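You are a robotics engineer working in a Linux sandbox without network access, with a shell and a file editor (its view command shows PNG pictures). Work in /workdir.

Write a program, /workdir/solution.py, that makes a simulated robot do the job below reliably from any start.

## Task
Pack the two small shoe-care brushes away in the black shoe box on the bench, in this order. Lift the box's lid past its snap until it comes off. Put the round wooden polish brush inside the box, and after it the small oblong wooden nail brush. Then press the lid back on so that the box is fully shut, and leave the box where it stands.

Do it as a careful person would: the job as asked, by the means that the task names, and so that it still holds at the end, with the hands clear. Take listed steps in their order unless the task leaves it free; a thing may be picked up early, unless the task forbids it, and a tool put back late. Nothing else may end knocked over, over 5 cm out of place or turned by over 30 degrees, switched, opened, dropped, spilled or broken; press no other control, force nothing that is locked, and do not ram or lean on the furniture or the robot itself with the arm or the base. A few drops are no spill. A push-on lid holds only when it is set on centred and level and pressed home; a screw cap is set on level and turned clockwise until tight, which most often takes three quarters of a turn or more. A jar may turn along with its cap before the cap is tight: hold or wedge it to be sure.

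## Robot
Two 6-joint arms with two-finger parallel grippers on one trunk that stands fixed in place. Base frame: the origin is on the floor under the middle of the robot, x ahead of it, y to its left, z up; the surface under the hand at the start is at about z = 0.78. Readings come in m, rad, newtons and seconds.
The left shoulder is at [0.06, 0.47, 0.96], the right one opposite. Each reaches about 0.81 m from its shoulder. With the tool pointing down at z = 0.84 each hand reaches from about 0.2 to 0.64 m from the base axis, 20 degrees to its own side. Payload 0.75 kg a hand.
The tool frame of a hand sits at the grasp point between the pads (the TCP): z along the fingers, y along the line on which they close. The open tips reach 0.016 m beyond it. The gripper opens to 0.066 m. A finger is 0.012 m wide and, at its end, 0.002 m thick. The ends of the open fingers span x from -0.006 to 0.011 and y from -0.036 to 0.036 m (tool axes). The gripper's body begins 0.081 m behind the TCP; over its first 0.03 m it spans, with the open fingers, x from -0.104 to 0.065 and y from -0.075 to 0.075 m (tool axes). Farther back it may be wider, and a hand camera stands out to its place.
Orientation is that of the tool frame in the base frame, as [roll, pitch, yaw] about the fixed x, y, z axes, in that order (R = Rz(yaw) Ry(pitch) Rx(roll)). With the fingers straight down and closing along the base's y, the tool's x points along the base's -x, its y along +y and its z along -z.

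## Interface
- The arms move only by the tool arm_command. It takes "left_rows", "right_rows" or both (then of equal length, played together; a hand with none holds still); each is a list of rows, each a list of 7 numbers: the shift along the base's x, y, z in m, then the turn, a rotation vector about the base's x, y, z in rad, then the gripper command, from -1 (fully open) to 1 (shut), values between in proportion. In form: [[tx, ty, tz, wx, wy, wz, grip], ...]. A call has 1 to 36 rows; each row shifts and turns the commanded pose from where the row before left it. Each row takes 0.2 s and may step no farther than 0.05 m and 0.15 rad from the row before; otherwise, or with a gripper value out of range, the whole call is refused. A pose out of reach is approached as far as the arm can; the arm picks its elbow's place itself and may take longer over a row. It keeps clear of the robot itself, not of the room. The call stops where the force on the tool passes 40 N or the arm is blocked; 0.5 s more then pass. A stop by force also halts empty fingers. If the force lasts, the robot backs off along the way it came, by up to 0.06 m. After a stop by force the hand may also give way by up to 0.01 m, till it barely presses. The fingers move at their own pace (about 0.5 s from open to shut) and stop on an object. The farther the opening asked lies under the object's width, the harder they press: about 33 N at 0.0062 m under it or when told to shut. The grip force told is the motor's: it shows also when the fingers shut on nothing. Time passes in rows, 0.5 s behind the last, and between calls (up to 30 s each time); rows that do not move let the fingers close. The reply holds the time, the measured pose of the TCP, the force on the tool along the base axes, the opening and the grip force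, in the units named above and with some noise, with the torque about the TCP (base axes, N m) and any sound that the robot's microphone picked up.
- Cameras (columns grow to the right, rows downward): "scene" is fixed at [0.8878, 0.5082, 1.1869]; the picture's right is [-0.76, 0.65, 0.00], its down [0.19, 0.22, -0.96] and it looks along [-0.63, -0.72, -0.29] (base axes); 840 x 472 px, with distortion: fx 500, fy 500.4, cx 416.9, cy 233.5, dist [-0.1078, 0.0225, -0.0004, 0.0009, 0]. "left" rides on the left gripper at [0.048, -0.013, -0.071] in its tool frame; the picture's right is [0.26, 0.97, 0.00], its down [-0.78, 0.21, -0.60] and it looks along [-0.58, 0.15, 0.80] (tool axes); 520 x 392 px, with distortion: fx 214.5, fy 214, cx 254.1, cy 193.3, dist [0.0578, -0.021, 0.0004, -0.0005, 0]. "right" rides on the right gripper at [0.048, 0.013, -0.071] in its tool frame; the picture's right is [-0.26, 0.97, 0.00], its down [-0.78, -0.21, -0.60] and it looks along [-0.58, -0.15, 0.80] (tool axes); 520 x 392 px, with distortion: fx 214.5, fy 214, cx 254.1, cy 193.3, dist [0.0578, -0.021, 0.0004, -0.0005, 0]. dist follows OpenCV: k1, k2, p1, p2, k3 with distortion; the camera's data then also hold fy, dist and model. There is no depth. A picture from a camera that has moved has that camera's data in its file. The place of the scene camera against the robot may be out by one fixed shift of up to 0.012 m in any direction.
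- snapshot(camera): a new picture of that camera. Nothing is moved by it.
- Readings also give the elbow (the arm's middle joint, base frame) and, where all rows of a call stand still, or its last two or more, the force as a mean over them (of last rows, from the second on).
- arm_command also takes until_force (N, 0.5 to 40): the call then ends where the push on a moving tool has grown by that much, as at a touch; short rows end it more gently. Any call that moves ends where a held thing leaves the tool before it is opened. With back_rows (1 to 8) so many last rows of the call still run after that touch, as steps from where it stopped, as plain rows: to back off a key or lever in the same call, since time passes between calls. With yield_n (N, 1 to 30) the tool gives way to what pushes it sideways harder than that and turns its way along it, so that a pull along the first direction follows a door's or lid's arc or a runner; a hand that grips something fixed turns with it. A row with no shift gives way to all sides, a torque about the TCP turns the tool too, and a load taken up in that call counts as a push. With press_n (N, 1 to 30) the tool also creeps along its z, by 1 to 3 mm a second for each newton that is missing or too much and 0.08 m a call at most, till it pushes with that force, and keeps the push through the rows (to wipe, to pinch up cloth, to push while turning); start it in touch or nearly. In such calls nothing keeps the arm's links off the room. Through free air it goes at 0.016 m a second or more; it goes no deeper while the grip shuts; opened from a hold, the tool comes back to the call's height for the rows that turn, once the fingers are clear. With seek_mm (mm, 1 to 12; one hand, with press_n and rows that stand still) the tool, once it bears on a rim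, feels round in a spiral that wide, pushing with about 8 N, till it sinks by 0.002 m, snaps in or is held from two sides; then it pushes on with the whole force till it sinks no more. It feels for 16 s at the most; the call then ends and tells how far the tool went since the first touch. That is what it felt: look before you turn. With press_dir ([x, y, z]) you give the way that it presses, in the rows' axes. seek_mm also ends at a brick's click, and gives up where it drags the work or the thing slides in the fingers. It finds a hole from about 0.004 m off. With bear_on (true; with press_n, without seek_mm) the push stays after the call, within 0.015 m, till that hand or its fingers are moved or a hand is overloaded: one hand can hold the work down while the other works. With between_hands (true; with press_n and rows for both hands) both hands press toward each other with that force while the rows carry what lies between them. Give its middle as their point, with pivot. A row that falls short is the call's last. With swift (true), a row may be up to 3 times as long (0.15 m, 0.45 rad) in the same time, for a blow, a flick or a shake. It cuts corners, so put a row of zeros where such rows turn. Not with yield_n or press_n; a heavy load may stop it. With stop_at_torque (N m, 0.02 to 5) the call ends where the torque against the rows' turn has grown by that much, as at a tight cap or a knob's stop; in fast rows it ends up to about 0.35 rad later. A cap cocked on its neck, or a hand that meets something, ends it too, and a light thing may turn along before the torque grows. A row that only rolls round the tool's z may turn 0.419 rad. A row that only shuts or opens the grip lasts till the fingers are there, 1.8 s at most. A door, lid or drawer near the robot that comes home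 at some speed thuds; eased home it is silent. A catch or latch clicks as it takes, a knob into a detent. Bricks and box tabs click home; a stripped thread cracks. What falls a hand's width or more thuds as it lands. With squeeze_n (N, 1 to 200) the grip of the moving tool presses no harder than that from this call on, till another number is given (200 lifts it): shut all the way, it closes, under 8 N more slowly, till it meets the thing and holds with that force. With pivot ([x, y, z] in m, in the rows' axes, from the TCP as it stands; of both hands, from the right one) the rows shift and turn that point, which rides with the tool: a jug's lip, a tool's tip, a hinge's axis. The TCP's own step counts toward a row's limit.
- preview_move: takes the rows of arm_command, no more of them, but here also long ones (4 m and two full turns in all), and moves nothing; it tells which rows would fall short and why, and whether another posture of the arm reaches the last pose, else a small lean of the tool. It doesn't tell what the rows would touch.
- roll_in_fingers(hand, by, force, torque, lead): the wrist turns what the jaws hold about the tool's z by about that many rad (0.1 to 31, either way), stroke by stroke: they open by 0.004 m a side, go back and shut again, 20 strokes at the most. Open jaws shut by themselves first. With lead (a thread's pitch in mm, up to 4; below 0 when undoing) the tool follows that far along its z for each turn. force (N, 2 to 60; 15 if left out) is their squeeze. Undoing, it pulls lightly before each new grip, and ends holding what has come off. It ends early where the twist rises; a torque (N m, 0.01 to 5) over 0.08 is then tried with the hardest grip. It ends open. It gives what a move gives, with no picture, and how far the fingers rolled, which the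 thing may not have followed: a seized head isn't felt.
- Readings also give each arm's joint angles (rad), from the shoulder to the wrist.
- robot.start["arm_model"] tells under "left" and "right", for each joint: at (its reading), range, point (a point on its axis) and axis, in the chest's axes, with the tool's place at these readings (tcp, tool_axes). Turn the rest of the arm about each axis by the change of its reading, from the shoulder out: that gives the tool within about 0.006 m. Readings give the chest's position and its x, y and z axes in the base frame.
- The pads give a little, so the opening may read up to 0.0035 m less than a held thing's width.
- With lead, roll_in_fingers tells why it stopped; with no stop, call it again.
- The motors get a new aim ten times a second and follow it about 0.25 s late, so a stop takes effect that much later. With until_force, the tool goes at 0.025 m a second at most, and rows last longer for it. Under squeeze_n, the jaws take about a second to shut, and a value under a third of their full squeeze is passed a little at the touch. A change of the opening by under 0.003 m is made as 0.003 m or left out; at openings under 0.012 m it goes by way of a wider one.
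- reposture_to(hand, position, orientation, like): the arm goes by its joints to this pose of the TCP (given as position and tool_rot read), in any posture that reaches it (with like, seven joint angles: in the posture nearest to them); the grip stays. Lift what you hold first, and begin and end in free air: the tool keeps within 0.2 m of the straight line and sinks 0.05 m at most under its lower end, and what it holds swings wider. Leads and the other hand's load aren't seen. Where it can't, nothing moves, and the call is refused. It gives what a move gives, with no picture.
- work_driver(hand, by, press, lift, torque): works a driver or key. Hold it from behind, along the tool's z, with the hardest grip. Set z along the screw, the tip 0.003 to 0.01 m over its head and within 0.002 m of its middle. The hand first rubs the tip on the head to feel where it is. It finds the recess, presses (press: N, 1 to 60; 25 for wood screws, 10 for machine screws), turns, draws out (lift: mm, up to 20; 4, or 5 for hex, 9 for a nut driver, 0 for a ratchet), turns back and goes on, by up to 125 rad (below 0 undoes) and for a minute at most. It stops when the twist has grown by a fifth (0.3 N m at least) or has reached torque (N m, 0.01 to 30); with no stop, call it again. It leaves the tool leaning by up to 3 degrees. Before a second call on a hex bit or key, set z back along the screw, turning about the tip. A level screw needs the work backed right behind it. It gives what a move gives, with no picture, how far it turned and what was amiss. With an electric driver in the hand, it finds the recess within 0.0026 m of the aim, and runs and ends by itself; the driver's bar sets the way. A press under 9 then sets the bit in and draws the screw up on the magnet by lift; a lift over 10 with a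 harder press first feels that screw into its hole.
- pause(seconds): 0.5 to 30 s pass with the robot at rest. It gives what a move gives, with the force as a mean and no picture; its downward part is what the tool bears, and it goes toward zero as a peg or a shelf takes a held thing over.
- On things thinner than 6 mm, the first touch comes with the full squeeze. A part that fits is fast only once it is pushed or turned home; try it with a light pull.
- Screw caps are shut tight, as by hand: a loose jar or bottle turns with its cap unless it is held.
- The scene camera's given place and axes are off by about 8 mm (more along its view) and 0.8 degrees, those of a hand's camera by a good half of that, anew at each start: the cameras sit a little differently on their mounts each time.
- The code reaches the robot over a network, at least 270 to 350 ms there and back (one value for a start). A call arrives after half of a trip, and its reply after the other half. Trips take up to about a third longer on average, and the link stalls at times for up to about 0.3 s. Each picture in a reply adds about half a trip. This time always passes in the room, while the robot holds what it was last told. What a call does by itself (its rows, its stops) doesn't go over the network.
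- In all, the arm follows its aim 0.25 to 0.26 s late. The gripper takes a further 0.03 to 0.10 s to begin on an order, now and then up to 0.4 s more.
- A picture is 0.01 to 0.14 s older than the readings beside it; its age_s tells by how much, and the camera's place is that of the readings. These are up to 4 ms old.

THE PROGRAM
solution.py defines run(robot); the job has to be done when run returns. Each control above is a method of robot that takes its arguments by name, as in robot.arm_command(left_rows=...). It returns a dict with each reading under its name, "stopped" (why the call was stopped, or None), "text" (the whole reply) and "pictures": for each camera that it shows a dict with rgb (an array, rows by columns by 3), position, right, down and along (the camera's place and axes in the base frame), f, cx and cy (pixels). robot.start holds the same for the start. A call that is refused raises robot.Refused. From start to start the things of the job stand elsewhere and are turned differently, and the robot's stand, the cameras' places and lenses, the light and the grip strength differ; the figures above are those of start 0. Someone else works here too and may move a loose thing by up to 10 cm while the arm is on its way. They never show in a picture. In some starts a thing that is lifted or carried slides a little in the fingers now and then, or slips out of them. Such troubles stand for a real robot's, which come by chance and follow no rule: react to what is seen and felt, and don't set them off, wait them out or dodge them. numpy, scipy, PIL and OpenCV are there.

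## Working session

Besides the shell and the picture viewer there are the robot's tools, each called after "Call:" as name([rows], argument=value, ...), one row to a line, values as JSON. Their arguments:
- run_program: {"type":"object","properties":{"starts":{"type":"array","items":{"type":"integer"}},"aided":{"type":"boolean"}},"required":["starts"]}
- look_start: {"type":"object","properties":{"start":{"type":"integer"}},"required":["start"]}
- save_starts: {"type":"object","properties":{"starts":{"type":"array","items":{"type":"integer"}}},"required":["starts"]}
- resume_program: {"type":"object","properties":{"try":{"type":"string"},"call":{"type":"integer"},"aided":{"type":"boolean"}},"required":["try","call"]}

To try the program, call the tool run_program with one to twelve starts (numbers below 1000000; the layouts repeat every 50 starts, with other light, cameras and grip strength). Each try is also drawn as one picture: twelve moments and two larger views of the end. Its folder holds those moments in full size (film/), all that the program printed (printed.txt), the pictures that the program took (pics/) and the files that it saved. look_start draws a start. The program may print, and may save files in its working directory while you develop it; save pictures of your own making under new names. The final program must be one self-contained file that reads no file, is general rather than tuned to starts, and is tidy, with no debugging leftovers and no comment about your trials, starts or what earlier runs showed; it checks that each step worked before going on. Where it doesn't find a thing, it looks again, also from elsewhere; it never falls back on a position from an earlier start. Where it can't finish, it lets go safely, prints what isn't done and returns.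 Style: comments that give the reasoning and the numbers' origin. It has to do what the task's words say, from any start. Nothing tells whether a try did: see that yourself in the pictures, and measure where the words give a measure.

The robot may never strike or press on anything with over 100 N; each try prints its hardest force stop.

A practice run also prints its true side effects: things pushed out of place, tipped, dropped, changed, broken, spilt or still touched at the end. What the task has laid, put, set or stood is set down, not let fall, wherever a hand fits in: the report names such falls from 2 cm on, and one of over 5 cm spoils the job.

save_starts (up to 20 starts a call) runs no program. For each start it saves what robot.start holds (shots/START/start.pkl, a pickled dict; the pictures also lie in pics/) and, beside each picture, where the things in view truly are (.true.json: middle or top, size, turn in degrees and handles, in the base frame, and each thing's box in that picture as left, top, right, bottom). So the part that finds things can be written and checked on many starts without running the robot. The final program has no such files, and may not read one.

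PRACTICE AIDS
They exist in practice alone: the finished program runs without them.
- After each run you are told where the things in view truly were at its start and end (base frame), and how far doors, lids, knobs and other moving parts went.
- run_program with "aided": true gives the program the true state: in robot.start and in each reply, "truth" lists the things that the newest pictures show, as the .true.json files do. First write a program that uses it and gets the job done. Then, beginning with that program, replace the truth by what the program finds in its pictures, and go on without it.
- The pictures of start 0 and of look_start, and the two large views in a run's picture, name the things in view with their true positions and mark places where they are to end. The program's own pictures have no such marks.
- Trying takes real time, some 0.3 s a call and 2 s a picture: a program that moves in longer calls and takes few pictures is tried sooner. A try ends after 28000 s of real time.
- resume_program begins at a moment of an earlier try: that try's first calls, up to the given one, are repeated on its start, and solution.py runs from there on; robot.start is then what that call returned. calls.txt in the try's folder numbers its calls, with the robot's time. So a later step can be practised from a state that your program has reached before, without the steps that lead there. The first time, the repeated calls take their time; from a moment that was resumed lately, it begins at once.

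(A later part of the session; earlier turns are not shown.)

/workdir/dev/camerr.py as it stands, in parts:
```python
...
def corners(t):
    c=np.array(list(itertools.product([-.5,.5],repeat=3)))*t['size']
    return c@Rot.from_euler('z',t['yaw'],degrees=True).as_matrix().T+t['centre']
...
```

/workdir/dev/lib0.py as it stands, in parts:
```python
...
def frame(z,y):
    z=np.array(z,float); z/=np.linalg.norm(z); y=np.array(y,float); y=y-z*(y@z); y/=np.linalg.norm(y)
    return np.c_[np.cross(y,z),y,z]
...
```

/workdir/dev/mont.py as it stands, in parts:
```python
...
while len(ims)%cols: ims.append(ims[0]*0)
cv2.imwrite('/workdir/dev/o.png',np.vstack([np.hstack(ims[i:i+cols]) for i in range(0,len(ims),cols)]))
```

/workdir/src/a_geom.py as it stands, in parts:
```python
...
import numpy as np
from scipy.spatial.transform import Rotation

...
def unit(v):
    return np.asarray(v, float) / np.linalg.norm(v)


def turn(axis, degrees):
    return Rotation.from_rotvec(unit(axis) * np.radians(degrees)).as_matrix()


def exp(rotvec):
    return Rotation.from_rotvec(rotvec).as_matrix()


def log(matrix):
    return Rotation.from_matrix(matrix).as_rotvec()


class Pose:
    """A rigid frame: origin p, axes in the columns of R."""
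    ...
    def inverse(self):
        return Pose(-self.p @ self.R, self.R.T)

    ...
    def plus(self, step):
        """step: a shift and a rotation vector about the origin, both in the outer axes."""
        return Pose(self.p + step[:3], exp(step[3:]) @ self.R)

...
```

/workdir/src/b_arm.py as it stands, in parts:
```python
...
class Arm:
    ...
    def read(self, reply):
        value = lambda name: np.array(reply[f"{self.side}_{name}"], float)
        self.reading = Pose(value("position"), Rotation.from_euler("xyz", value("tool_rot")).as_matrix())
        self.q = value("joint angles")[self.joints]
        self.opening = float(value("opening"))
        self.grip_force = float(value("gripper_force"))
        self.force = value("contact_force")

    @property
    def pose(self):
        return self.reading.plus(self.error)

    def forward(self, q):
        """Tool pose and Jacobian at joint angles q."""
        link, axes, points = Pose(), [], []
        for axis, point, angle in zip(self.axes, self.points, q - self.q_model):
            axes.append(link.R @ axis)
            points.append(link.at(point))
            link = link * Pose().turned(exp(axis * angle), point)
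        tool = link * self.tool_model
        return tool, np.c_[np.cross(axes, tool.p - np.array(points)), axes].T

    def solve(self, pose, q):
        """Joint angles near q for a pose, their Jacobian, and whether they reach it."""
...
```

```bash
cd /workdir && for r in 004 005 007; do echo == $r; sed -n '/^def run/,$p' runs/${r}_start12/solution.py; done; cat runs/006_start12/printed.txt | cut -c1-260 | head -30
```

```text
== 004
def run(robot):
    b=B(robot)
    c=np.array(b.truth['box lid']['centre'])
    e=np.radians(25); Rr=Rax('z',3)@frame([0,np.cos(e),-np.sin(e)],[-1,0,0])
    e=np.radians(45); Rl=frame([0,-np.cos(e),-np.sin(e)],[1,0,0])
    def tg(gap,dz):
        return {'left':(np.array([c[0],c[1]+0.1555+gap,0.848+dz])-0.016*Rl[:,2],Rl),'right':(np.array([c[0],c[1]-0.1555-gap,0.854+dz])-0.016*Rr[:,2],Rr)}
    b.go({h:(p,None) for h,(p,R) in tg(0.05,0.2).items()})
    b.grip={'left':1.,'right':gcmd(0.03)}
    b.go(tg(0.06,0.15)); b.line('above'); b.err(tg(0.06,0.15))
    b.snap('left','right')
    b.go(tg(0.06,0.02)); b.snap('left','right')
    for i in range(2): b.go(tg(0.02,0)); b.line('down')
    b.err(tg(0.02,0))
    b.snap('left','right','scene')
    for i in range(5):
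        b.step({'left':([0,-0.008,0],Z),'right':([0,0.008,0],Z)},n=2,hold=2); b.line('in')
    b.err(tg(0,0))
    b.snap('left','right','scene')
== 005
def run(robot):
    b=B(robot); b.grip={'left':1.,'right':gcmd(0.03)}
    b.step({'left':([0,0,-0.006],Z),'right':([0,0,0.012],Z)},n=2,hold=2); b.line('up')
    for i in range(9):
        p,R=b.pose('right'); piv=0.016*R[:,2]-0.016*R[:,1]
        b.step({'right':(Z,[0,np.radians(6),0])},n=2,hold=2,pivot=list(piv)); b.line('roll')
        if i%2==0: b.snap('right')
    b.snap('scene')
== 007
def run(robot):
    b=B(robot); b.grip={'left':1.,'right':gcmd(0.03)}
    print(robot.start['taken'])
    b.step({'right':(Z,Z)},n=2,hold=2); b.line('close')
    p,R=b.pose('right'); piv=0.016*R[:,2]-0.016*R[:,1]
    b.step({'right':([0,0,-0.014],[0,np.radians(-20),0])},n=5,hold=2,pivot=list(piv)); b.line('unroll')
    b.step({'right':([0,-0.02,0],Z),'left':([0,0.02,0],Z)},n=4,hold=2); b.line('ease')
    b.step({'right':([0,-0.04,0],Z),'left':([0,0.04,0.02],Z)},n=4,hold=2); b.line('back')
    b.grip={'left':-1.,'right':-1.}
    L=b.truth['box lid']; c=np.array(L['centre']); Rz=Rax('z',L['yaw']+90)
    e=np.radians(8); Rp=Rz@frame([0,np.cos(e),-np.sin(e)],[0,0,1])
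    def tg(gap): return {'right':(c+Rz@[0,-0.1555-gap,0]-0.016*Rp[:,2],Rp)}
    for i in range(2): b.go(tg(0.05)); b.line('pre')
    b.snap('right','left')
    for i in range(2): b.go(tg(0.005)); b.line('near')
    b.err(tg(0)); b.snap('right')
    for i in range(4):
        b.step({'right':([0,0.003,0],Z)},n=1,hold=2); b.line('in')
    b.snap('right')
['stopped', 'text', 'time', 'chest position', 'chest axes', 'taken', 'truth', 'pictures', 'arm_model']
open None L [0.4745 0.122  0.844 ] [-3. 21.  3.] R [ 0.4784 -0.2182  0.8719] [-13. -20.   5.] [-0.5  -0.15  0.01] 0.0338 0.0 lid [0.466, -0.044, 0.892] -89.0 3 [0.867, 0.917] box [0.466, -0.047, 0.845] -88.0 3 [0.78, 0.91]
[]
open None L [0.4744 0.1218 0.8438] [-3. 20.  3.] R [ 0.4787 -0.218   0.8721] [ -8. -19.   4.] [-0.54 -0.17  0.05] 0.0377 0.0 lid [0.467, -0.043, 0.892] -88.0 3 [0.863, 0.92] box [0.467, -0.047, 0.844] -88.0 2 [0.78, 0.909]
[]
open None L [0.4745 0.1216 0.8434] [-3. 21.  3.] R [ 0.4789 -0.2181  0.8721] [ -4. -19.   4.] [-0.53  0.01  0.15] 0.0408 0.1 lid [0.468, -0.042, 0.892] -88.0 4 [0.863, 0.92] box [0.469, -0.047, 0.844] -88.0 2 [0.78, 0.907]
[]
open None L [0.4745 0.1219 0.8431] [-3. 21.  3.] R [ 0.4791 -0.2183  0.8721] [ -4. -20.   4.] [-0.44  0.    0.22] 0.045 0.0 lid [0.47, -0.043, 0.893] -88.0 4 [0.863, 0.923] box [0.47, -0.047, 0.843] -88.0 2 [0.78, 0.906]
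[]
open None L [0.4744 0.1217 0.843 ] [-3. 20.  3.] R [ 0.4789 -0.2184  0.8726] [-13. -20.   6.] [-0.54 -0.13 -0.25] 0.0489 0.0 lid [0.47, -0.043, 0.894] -88.0 4 [0.863, 0.925] box [0.47, -0.047, 0.843] -88.0 2 [0.78, 0.905]
[]
```

```bash
cd /workdir && cat > src/c_view.py <<'E'


# ---------------------------------------------------------------- pictures

def camera_frame(picture):
    axes = np.array([picture["right"], picture["down"], picture["along"]]).T
    return Pose(picture["position"], exp(log(axes)))


class View:
    """A picture and the frame it was taken from (x right, y down, z along)."""

    def __init__(self, picture, camera):
        self.camera = camera
        self.K = np.array([[picture["f"], 0, picture["cx"]],
                           [0, picture.get("fy", picture["f"]), picture["cy"]], [0, 0, 1]], float)
        self.dist = np.array(picture.get("dist", np.zeros(5)), float)
        self.rgb = cv2.GaussianBlur(picture["rgb"].astype(np.float32), (0, 0), 0.8)
        self.free = np.ones(self.rgb.shape[:2], np.uint8)      # 0 where the fingers are
        # Bench and card are brown, 30 levels or more redder than blue even in shadow, while
        # the black box and fingers stay colourless however much they shine.
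        red, blue = self.rgb[..., 0], self.rgb[..., 2]
        self.brown = np.clip((red - blue - 8) / (0.15 * red + 25), 0, 1)

    def pixels(self, points):
        x, y, z = np.moveaxis((np.asarray(points) - self.camera.p) @ self.camera.R, -1, 0)
        x, y = x / np.maximum(z, 1e-3), y / np.maximum(z, 1e-3)
        k1, k2, p1, p2, k3 = self.dist
        r2 = np.minimum(x * x + y * y, 2.6)     # past the picture's corners the polynomial folds back
        k = 1 + r2 * (k1 + r2 * (k2 + r2 * k3))
        dx, dy = np.clip(x, -2, 2), np.clip(y, -2, 2)
        bent = np.stack([x * k + 2 * p1 * dx * dy + p2 * (r2 + 2 * dx * dx),
                         y * k + p1 * (r2 + 2 * dy * dy) + 2 * p2 * dx * dy], -1)
        return np.clip(bent * np.diag(self.K)[:2] + self.K[:2, 2], -3000, 3000)

    def on_level(self, pixels, z):
        """The points at height z that these pixels show."""
        flat = cv2.undistortPoints(np.array(pixels, float).reshape(-1, 1, 2), self.K, self.dist)[:, 0]
        rays = np.c_[flat, np.ones(len(flat))] @ self.camera.R.T
        return self.camera.p + rays * (z - self.camera.p[2]) / np.minimum(rays[:, 2:], -0.05)

    def sample(self, image, points):
        """Values of an image at an array of points, and where they are in free view."""
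        u, v = np.moveaxis(self.pixels(points).astype(np.float32), -1, 0)
        seen = cv2.remap(self.free, u, v, cv2.INTER_NEAREST, borderValue=0) > 0
        return cv2.remap(image, u, v, cv2.INTER_LINEAR, borderMode=cv2.BORDER_REPLICATE), seen

    def cover(self, block, margin):
        """Take a block's outline, and a margin of pixels round it, out of the free view."""
        points = np.concatenate([np.linspace(*block.corners[[a, b]], 12) for a, b, *_ in EDGES])
        ahead = (points - self.camera.p) @ self.camera.R[:, 2] > 0.004
        hull = cv2.convexHull(self.pixels(points[ahead]).astype(np.int32))
        cv2.fillConvexPoly(self.free, hull, 0)
        cv2.polylines(self.free, [hull], True, 0, 2 * margin)


# Corner 4i+2j+k of a block lies on side i, j, k of its three axes; face 2a+s is side s of axis a.
SIDES = np.array([[i >> 2 & 1, i >> 1 & 1, i & 1] for i in range(8)])
FACES = [np.flatnonzero(SIDES[:, face // 2] == face % 2) for face in range(6)]
EDGES = [(*np.intersect1d(FACES[f], FACES[g]), f, g) for f in range(6) for g in range(f // 2 * 2 + 2, 6)]
BOTTOM, TOP = 4, 5


class Block:
    """A convex body with six flat faces. All edges but the bottom ones are rounded by `radius`."""

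    def __init__(self, corners, radius=0.0):
        self.corners, self.radius = np.array(corners), radius
        self.middle = self.corners.mean(0)
        a, b, c, d = self.corners[FACES].transpose(1, 0, 2)
        normals = units(np.cross(d - a, c - b))
        self.normals = normals * np.sign(dots(normals, a - self.middle))[:, None]
        self.levels = dots(self.normals, a)

    @staticmethod
    def cuboid(pose, size, radius=0.0):
        return Block(pose.at((SIDES - 0.5) * size), radius)

    def distance(self, points):
        """How far points lie outside (a little too small near the edges), below zero inside."""
        return (points @ self.normals.T - self.levels).max(-1)

    def hides(self, points, eye):
        """Whether the line of sight to each point passes through the block."""
        rate = (points - eye) @ self.normals.T
        at = (self.levels - self.normals @ eye) / np.where(np.abs(rate) < 1e-9, 1e-9, rate)
        enters = np.where(rate < 0, at, 0).max(-1)
        return enters < np.where(rate >= 0, at, 1).min(-1).clip(None, 1)

    def outline(self, eye, spacing, open_top=False):
        """Points of the outline seen from `eye`, the edges' directions, and the way out.

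        With an open top, the rim's near side counts too: there the black wall ends on brown card.
        """
        facing = self.normals @ eye > self.levels
        facing[TOP] &= not open_top
        parts = [np.zeros((3, 0, 3))]
        for a, b, f, g in EDGES:
            if facing[f] != facing[g]:
                a, b = self.corners[[a, b]]
                n = int(np.linalg.norm(b - a) / spacing) + 2
                points = a + np.outer((np.arange(n) + 0.75) / (n + 0.5), b - a)
                along = np.tile(unit(b - a), (n, 1))
                out = units(np.cross(along, points - eye))
                out *= np.sign(out @ (self.normals[f] + self.normals[g]))[:, None]
                if BOTTOM not in (f, g):
                    points = points + self.radius * (out - self.normals[f] - self.normals[g])
                parts.append([points, along, out])
        return np.concatenate(parts, 1)
E
python3 - <<'E'
import re
s=open('/workdir/src/a_geom.py').read()
s=s.replace('''def turn(axis''','''def units(vectors):
    return vectors / np.linalg.norm(vectors, axis=-1, keepdims=True)


def dots(a, b):
    return np.sum(a * b, -1)


def turn(axis''')
open('/workdir/src/a_geom.py','w').write(s)
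E
cat > dev/env.py <<'E'
import glob,pickle,json,sys,time
exec(''.join(open(f).read() for f in sorted(glob.glob('/workdir/src/*.py'))))
np.set_printoptions(precision=3,suppress=True,linewidth=200)
def show(ims,cols,sc=1,path='/workdir/dev/o.png'):
    h=max(i.shape[0] for i in ims); w=max(i.shape[1] for i in ims)
    ims=[np.pad(i,((0,h-i.shape[0]),(0,w-i.shape[1]),(0,0))) for i in ims]
    while len(ims)%cols: ims.append(ims[0]*0)
    o=np.vstack([np.hstack(ims[i:i+cols]) for i in range(0,len(ims),cols)])
    cv2.imwrite(path,cv2.resize(o,None,fx=sc,fy=sc,interpolation=cv2.INTER_AREA if sc<1 else cv2.INTER_CUBIC))
def bgr(rgb,g=0.7,text=''):
    im=np.ascontiguousarray((255*(np.clip(rgb,0,255)[...,::-1]/255.)**g).astype(np.uint8))
    cv2.putText(im,text,(4,14),0,0.5,(0,255,255),1); return im
def dotsat(im,uv,c=(0,255,0),r=1):
    for u in uv: cv2.circle(im,(int(round(u[0]*4)),int(round(u[1]*4))),int(r*4),c,-1,cv2.LINE_AA,2)
E
cat > dev/v3.py <<'E'
exec(open('/workdir/dev/env.py').read())
ims=[]
for st in (0,7,13):
    truth,shots=pickle.load(open(f'runs/012_start{st}/shots.pkl','rb'))
    for s in shots:
        if s['side']=='right' and s['tag'] in('survey','round','x','nail'):
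            v=View(s['pic'],camera_frame(s['pic']))
            im=bgr(v.rgb,text=s['tag']+' %.3f'%s['opening'])
            b=truth['shoe box']; l=truth['box lid']
            for t in (b,l):
                B=Block.cuboid(Pose(t['centre'],turn(Z,t['yaw'])),t['size'])
                dotsat(im,v.pixels(B.outline(v.camera.p,0.006)[0]))
            ims.append(im)
show(ims,4,0.9)
E
python3 dev/v3.py
```

```text
(no output)
```

View /workdir/dev/o.png

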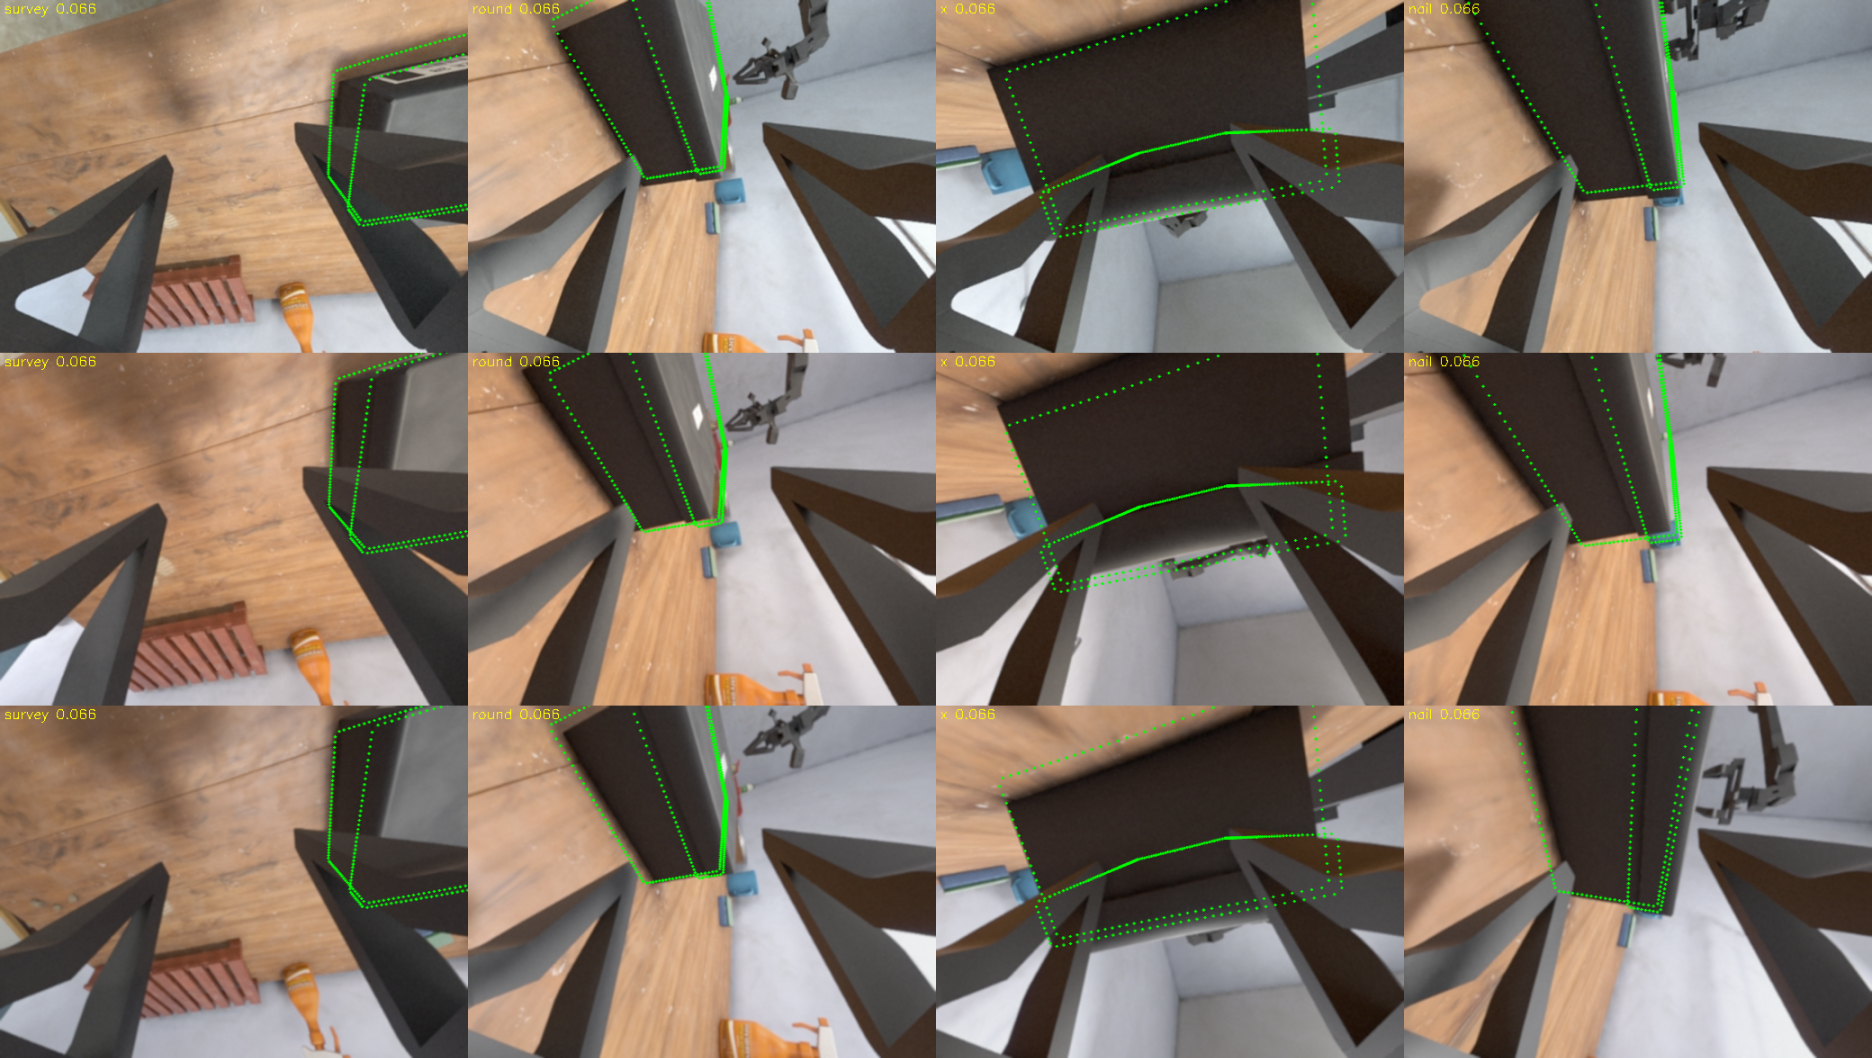

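```bash
cd /workdir && python3 - <<'E'
s=open('/workdir/src/c_view.py').read()
old=s[s.index("        # Bench and card are brown"):s.index("    def pixels")]
new='''        # Bench and card are brown, 30 levels or more redder than blue even in shadow, and the
        # room's walls are bright; the box and the fingers are colourless and dark.
        red, blue = self.rgb[..., 0], self.rgb[..., 2]
        self.brown = np.clip((red - blue - 8) / (0.15 * red + 35), 0, 1)
        self.light = (self.brown + np.clip((self.rgb.max(-1) - 30) / 160, 0, 1)) / 2

'''
s=s.replace(old,new)
s+='''

class Thing:
    """A black thing: blocks fixed in a frame, each given as (corners, radius, open top)."""

    def __init__(self, pose, *parts):
        self.pose, self.parts = pose, parts

    def blocks(self):
        return [Block(self.pose.at(corners), radius, open_top) for corners, radius, open_top in self.parts]


def edge_strengths(view, things, reach):
    """Search across the things' outlines, `reach` pixels to either side, for dark-to-light edges.

    Returns for each outline point its thing, the point, its way out scaled to pixels a metre,
    the edge's strength at each offset, and whether the point itself is in free view.
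    """
    eye, focal = view.camera.p, view.K[0, 0]
    blocks = [(thing, block) for thing in things for block in thing.blocks()]
    owners, points, outs = [], [], []
    for thing, block in blocks:
        own, out = block.outline(eye, 6 / focal)
        # Against another black block an outline does not show.
        beside = eye + 50 * (units(own - eye) + out * 2.5 / focal)
        shows = np.ones(len(own), bool)
        for _, other in blocks:
            if other is not block:
                shows &= ~other.hides(own, eye) & ~other.backs(beside, eye)
        owners += [thing] * shows.sum()
        points.append(own[shows])
        outs.append(out[shows])
    points, outs = np.concatenate(points), np.concatenate(outs)
    if not len(points):
        return [], points, outs, np.zeros((0, 2 * reach + 1)), np.zeros(0, bool)
    metres = np.linalg.norm(points - eye, axis=1, keepdims=True) / focal
    offsets = np.arange(-reach - 3, reach + 4)[:, None]
    light, seen = view.sample(view.light, points[:, None] + offsets * (outs * metres)[:, None])
    inner, outer = (light[:, :-6] + light[:, 1:-5] + light[:, 2:-4]) / 3, \\
        (light[:, 4:-2] + light[:, 5:-1] + light[:, 6:]) / 3
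    seen = seen[:, :-6] & seen[:, 6:]
    strength = (outer - inner) * np.clip(2 - 3 * inner, 0, 1) * seen
    return owners, points, outs / metres, strength.clip(0), seen[:, reach]


def fit_outlines(views, things, spreads):
    """Shift and turn views and things until the outlines lie on the pictures' edges.

    `spreads` gives for each view or thing that may move how far it may be off (standard
    deviations of shift and turn). Returns the share of the visible outline that lies on an
    edge, and the number of such points.
    """
    movers = list(spreads)
    spread = np.concatenate([spreads[mover] for mover in movers])
    starts = [mover.pose for mover in movers]
    state = np.zeros(len(spread))            # in standard deviations
    random = np.random.default_rng(0)
    for reach in (50, 16, 6, 3, 3):
        rates, strengths, seen = [], [], []
        for view in views:
            owners, points, outs, strength, free = edge_strengths(view, things, reach)
            signs = [np.array([(mover is owner) - (mover is view) for owner in owners]) for mover in movers]
            rates.append(np.hstack([np.c_[outs, np.cross(points - mover.pose.p, outs)] * sign[:, None]
                                    for mover, sign in zip(movers, signs)]) * spread)
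            strengths.append(strength)
            seen.append(free)
        rates, strengths, seen = map(np.concatenate, (rates, strengths, seen))
        rows = np.arange(len(rates))
        if strengths.sum() == 0:
            return 0.0, 0
        if reach > 10:
            # Far from the answer the nearest edge is often the wrong one: try many poses at
            # once, and narrow in on those that put most of the outline on edges.
            mean, root = np.zeros(len(state)), np.eye(len(state)) * reach / 35
            for width in reach * np.array([0.16, 0.11, 0.07, 0.05]):
                soft = cv2.dilate(strengths.clip(0, 0.3).astype(np.float32), np.ones((1, int(width) | 1)))
                soft = np.pad(gaussian_filter1d(soft, width / 2, axis=1), ((0, 0), (1, 1)))
                tries = mean + random.standard_normal((1500, len(state))) @ root
                at = np.rint(tries @ rates.T).astype(int).clip(-reach - 1, reach + 1) + reach + 1
                best = tries[np.argsort(0.15 * dots(tries + state, tries + state) - soft[rows, at].sum(1))[:60]]
                mean, root = best.mean(0), np.linalg.cholesky(np.cov(best.T) + 1e-6 * np.eye(len(state))).T * 1.2
            state = state + mean
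        else:
            at = strengths.argmax(1).clip(1, 2 * reach - 1)
            before, peak, after = (strengths[rows, at + k] for k in (-1, 0, 1))
            offset = at - reach + (before - after) / np.minimum(2 * (before + after - 2 * peak), -1e-3)
            found = (peak > 0.1) & (peak >= before) & (peak >= after)
            step = np.zeros(len(state))
            for _ in range(5):
                # Neighbouring points share their errors, so each counts as 1.5 pixels uncertain.
                weight = found / (1 + ((offset - rates @ step) * 3 / reach) ** 2) / 1.5 ** 2
                step = np.linalg.solve((rates.T * weight) @ rates + np.eye(len(state)),
                                       (rates.T * weight) @ offset - state)
            state = state + step
        for k, mover in enumerate(movers):
            mover.pose = starts[k].plus((state * spread)[6 * k:6 * k + 6])
    hits = found & (np.abs(offset - rates @ step) < 1.5)
    return hits.sum() / max((seen | hits).sum(), 1), int(hits.sum())
'''
s=s.replace('''    """A picture and the frame it was taken from (x right, y down, z along)."""

    def __init__(self, picture, camera):
        self.camera = camera
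''','''    """A picture, taken by a camera (x right, y down, z along) that is mounted on a frame."""

    def __init__(self, picture, pose, mount=Pose()):
        self.pose, self.mount = pose, mount
''')
s=s.replace('''    def pixels(self, points):
        x, y, z = np.moveaxis((np.asarray(points) - self.camera.p) @ self.camera.R, -1, 0)''','''    @property
    def camera(self):
        return self.pose * self.mount

    def pixels(self, points):
        x, y, z = np.moveaxis(self.camera.inverse().at(points), -1, 0)''')
s=s.replace('''    def __init__(self, corners, radius=0.0):
        self.corners, self.radius = np.array(corners), radius''','''    def __init__(self, corners, radius=0.0, open_top=False):
        self.corners, self.radius, self.open_top = np.array(corners), radius, open_top''')
s=s.replace('''    @staticmethod
    def cuboid(pose, size, radius=0.0):
        return Block(pose.at((SIDES - 0.5) * size), radius)

''','')
old=s[s.index("    def hides"):s.index("class Thing")]
new='''    def entry(self, points, eye):
        """The face by which the line of sight to each point enters the block, or -1."""
        rate = (points - eye) @ self.normals.T
        at = (self.levels - self.normals @ eye) / np.where(np.abs(rate) < 1e-9, 1e-9, rate)
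        enters, leaves = np.where(rate < 0, at, 0), np.where(rate >= 0, at, 1)
        return np.where(enters.max(-1) < leaves.min(-1).clip(None, 1), enters.argmax(-1), -1)

    def hides(self, points, eye):
        return self.entry(points, eye) >= 0

    def backs(self, points, eye):
        """Whether these lines of sight end on the block's black outside."""
        face = self.entry(points, eye)
        return (face >= 0) & ((face != TOP) | (not self.open_top))

    def outline(self, eye, spacing):
        """Points of the outline seen from `eye`, about `spacing` rad apart, and their way out.

        With an open top the rim's near side counts, where the black wall ends on brown card.
        """
        facing = self.normals @ eye > self.levels
        facing[TOP] &= not self.open_top
        points, outs = [np.zeros((0, 3))], [np.zeros((0, 3))]
        for a, b, f, g in EDGES:
            if facing[f] != facing[g]:
                a, b = self.corners[[a, b]]
                line = np.linspace(a, b, 100)
                angle = np.cumsum(np.linalg.norm(np.diff(units(line - eye), axis=0), axis=1))
                line = line[np.searchsorted(angle, np.arange(spacing / 2, angle[-1] - spacing / 4, spacing))]
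                out = units(np.cross(b - a, line - eye))
                out *= np.sign(out @ (self.normals[f] + self.normals[g]))[:, None]
                rounding = self.radius * (BOTTOM not in (f, g))
                points.append(line + rounding * (out - self.normals[f] - self.normals[g]))
                outs.append(out)
        return np.concatenate(points), np.concatenate(outs)


def cuboid(size, middle=(0, 0, 0)):
    return (SIDES - 0.5) * size + middle


'''
s=s.replace(old,new)
open('/workdir/src/c_view.py','w').write(s)
g=open('/workdir/src/a_geom.py').read()
g=g.replace("from scipy.spatial","from scipy.ndimage import gaussian_filter1d\nfrom scipy.spatial")
open('/workdir/src/a_geom.py','w').write(g)
E
cat > dev/v4.py <<'E'
exec(open('/workdir/dev/env.py').read())
# finger shape: overlay a first guess on clean-table pictures
def finger(side,gap,z0,z1,x0,x1,X0,X1,t0,t1):
    c=np.array([[ (x0,x1)[i] if k else (X0,X1)[i], gap/2+j*(t0 if k else t1), z0 if k else z1] for i,j,k in SIDES]); c[:,1]*=side; return c
ims=[]
for st in (0,2,6,7,10,13):
    truth,shots=pickle.load(open(f'runs/012_start{st}/shots.pkl','rb'))
    s=[s for s in shots if s['side']=='right' and s['tag']=='survey2'][0]
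    tool=Pose(*s['reading']); mount=tool.inverse()*camera_frame(s['pic'])
    print(mount.p, s['pic']['f'],s['pic']['cx'],s['pic']['cy'])
    v=View(s['pic'],Pose(),mount); im=bgr(v.rgb)
    for side in(-1,1):
        for c in (finger(side,.066,.016,-.03,-.006,.006,-.028,.028,.002,.022),finger(side,.066,-.03,-.065,-.028,.028,-.022,.022,.022,.022)):
            dotsat(im,v.pixels(Block(c).outline(mount.p,0.02)[0]))
    ims.append(im)
show(ims,3,1.1)
E
python3 dev/v4.py
```

```text
[ 0.048  0.011 -0.071] 214.5 254.1 193.3
[ 0.049  0.013 -0.07 ] 214.5 254.1 193.3
[ 0.049  0.012 -0.071] 214.5 254.1 193.3
[ 0.047  0.013 -0.07 ] 214.5 254.1 193.3
[ 0.047  0.012 -0.07 ] 214.5 254.1 193.3
[ 0.049  0.011 -0.07 ] 214.5 254.1 193.3
```

View /workdir/dev/o.png

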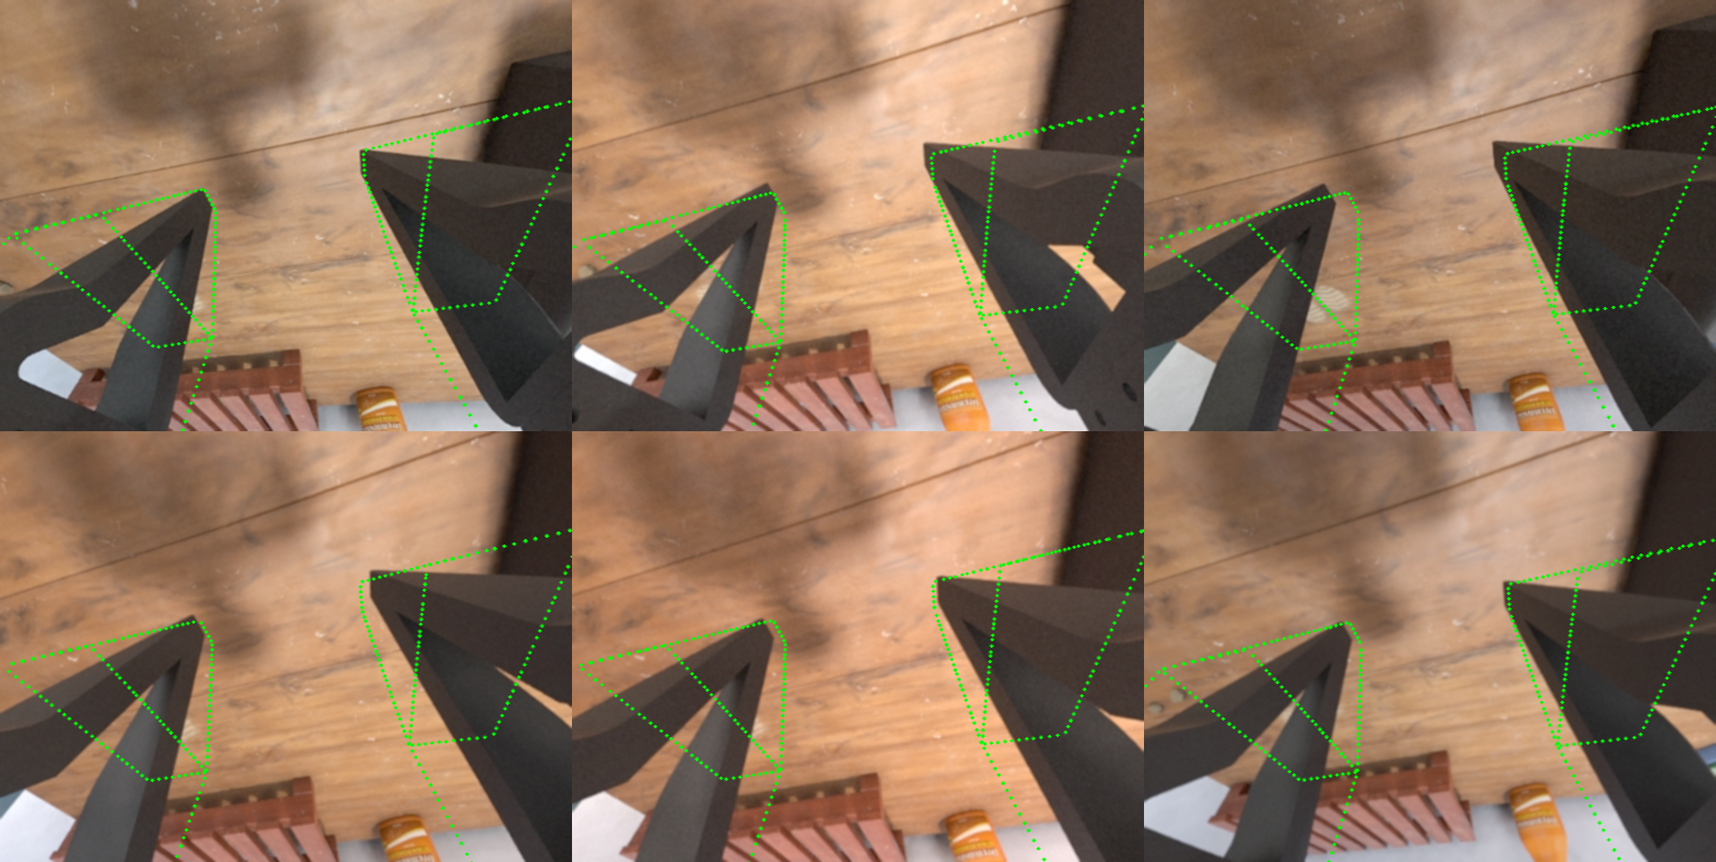

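```bash
cd /workdir && cat > dev/v5.py <<'E'
exec(open('/workdir/dev/env.py').read())
from scipy.optimize import least_squares
from skimage import measure
E
python3 -c "import skimage" 2>&1 | tail -1
cat > dev/v5.py <<'E'
exec(open('/workdir/dev/env.py').read())
from scipy.optimize import least_squares
def finger(side,gap,z0,z1,x0,x1,X0,X1,t0,t1,ti=0):
    c=np.array([[ (x0,x1)[i] if k else (X0,X1)[i], gap/2+j*(t0 if k else t1)+(0 if (k or j) else ti), z0 if k else z1] for i,j,k in SIDES]); c[:,1]*=side; return c
data=[]
for st in (0,2,4,6,7,10,13,14):
    truth,shots=pickle.load(open(f'runs/012_start{st}/shots.pkl','rb'))
    for side,tag in (('right','survey2'),('left','nail')):
        s=[s for s in shots if s['side']==side and s['tag']==tag][0]
        tool=Pose(*s['reading']); mount=tool.inverse()*camera_frame(s['pic'])
        data.append(View(s['pic'],Pose(mount.p),Pose(R=mount.R))); data[-1].p0=data[-1].pose
def lines(sh):
    out=[]
    for side in(-1,1):
        c=finger(side,.066,.016,-.02,sh[0],sh[1],sh[2],sh[3],sh[4],sh[5],sh[6])
        idx=lambda i,j,k:4*i+2*j+k
        out+=[(c[idx(1,1,1)],c[idx(1,1,0)],[1,0,0]),(c[idx(0,0,1)],c[idx(0,0,0)],[0,-side,0]),(c[idx(0,0,1)],c[idx(1,0,1)],[0,-side,.3])]
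    return out
sh=np.array([-.005,.006,-.013,.014,.002,.018,0])
for it in range(3):
    meas=[]
    for v in data:
        th=Thing(Pose(),*[(finger(s,.066,.016,-.02,*sh),0,False) for s in(-1,1)])
        v.pose=v.p0
        q=fit_outlines([v],[th],{v:[.004]*3+[.008]*3})
        m=[]
        for li,(a,b,o) in enumerate(lines(sh)):
            n=20 if li%3<2 else 6
            P=np.linspace(a,b,n+4)[2:-2]; eye=v.camera.p; out=units(np.cross(b-a,P-eye)); out*=np.sign(out@np.array(o))[:,None]
            off=np.arange(-8,8.1,.25); d=np.linalg.norm(P-eye,axis=1)/214
            Q=P[:,None]+off[:,None]*(out*d[:,None])[:,None]
            L,_=v.sample(v.light,Q); g=L[:,8:]-L[:,:-8]; k=g.argmax(1)
            for i in range(n):
                if g[i,k[i]]>.15: m.append((li,v.camera.inverse().at(Q[i,k[i]+4])))
        meas.append((np.array([a for a,b in m]),units(np.array([b for a,b in m]))))
    def res(x):
        sh=x[:7]*1e-3; L=lines(sh); r=[(x[0]+x[1])/.2,(x[4]-2)/.3,x[6]/.3]
        for k,v in enumerate(data):
            e=x[7+6*k:13+6*k]; cam=v.p0.plus(e*np.r_[[.004]*3,[.008]*3])*v.mount
            li,rays=meas[k]; N=units(np.array([np.cross(a-cam.p,b-cam.p) for a,b,o in L]))
            r+=list(dots(N[li],rays@cam.R.T)*214/1.0)+list(e)
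        return np.array(r)
    s=least_squares(res,np.r_[sh*1e3,np.zeros(6*len(data))],loss='soft_l1'); sh=s.x[:7]*1e-3
    print(sh*1e3,np.median(np.abs(s.fun)))
E=s.x[7:].reshape(-1,6)*np.r_[[4]*3,[.46]*3]; print(np.round(E,1)); print(E[::2].mean(0),E[1::2].mean(0),E.std(0))
ims=[]
for k,v in enumerate(data[:8]):
    v.pose=v.p0.plus(s.x[7+6*k:13+6*k]*np.r_[[.004]*3,[.008]*3]); im=bgr(v.rgb)
    for side in(-1,1):
        dotsat(im,v.pixels(Block(finger(side,.066,.016,-.02,*sh)).outline(v.camera.p,0.02)[0]),r=.7)
        c=finger(side,.066,-.02,-.06,sh[2],sh[3],-.028,.028,sh[5],.03); dotsat(im,v.pixels(Block(c).outline(v.camera.p,0.02)[0]),(255,0,255),r=.7)
    ims.append(im)
show(ims,4,.9)
E
python3 dev/v5.py
```

```text
ModuleNotFoundError: No module named 'skimage'
[ -4.697   4.753 -17.215  12.086   1.979  17.5     3.286] 0.13974580340697323
[ -4.665   4.721 -17.094  12.106   1.973  17.316   3.273] 0.15461417721351164
[ -4.668   4.724 -17.098  12.141   1.966  17.175   3.273] 0.14483515112073198
[[ -0.6   0.9  -1.3  -0.2  -0.1   0.2]
 [ -1.3   5.1  -3.5   0.   -0.2   0.2]
 [ -4.4   1.4  -3.   -0.2  -0.   -0. ]
 [ -6.3   0.6  -1.5   0.1  -0.1  -0. ]
 [ -1.8   4.6   3.1  -0.2  -0.1  -0.2]
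 [ -1.   -1.   -4.1   0.1  -0.1   0.2]
 [ -8.4   4.4   3.7  -0.2  -0.2  -0.2]
 [ -3.    2.3   3.    0.1  -0.1  -0.2]
 [ -7.1  -2.    6.1  -0.    0.1   0. ]
 [ -5.3  -0.3   3.3   0.    0.2  -0.3]
 [ -5.7   0.    7.1   0.1  -0.   -0.3]
 [ -7.9   0.4   1.6   0.1  -0.4  -0.1]
 [ -3.3   1.9   1.5  -0.2   0.1   0.2]
 [ -5.3   3.4   1.5  -0.1  -0.2   0.2]
 [-10.    2.8   9.   -0.1   0.   -0.1]
 [ -7.3  -3.1  -2.2  -0.2   0.1  -0.1]]
[-5.161  1.759  3.279 -0.143 -0.022 -0.03 ] [-4.678  0.924 -0.234  0.025 -0.088 -0.01 ] [2.786 2.286 3.773 0.136 0.136 0.186]
```

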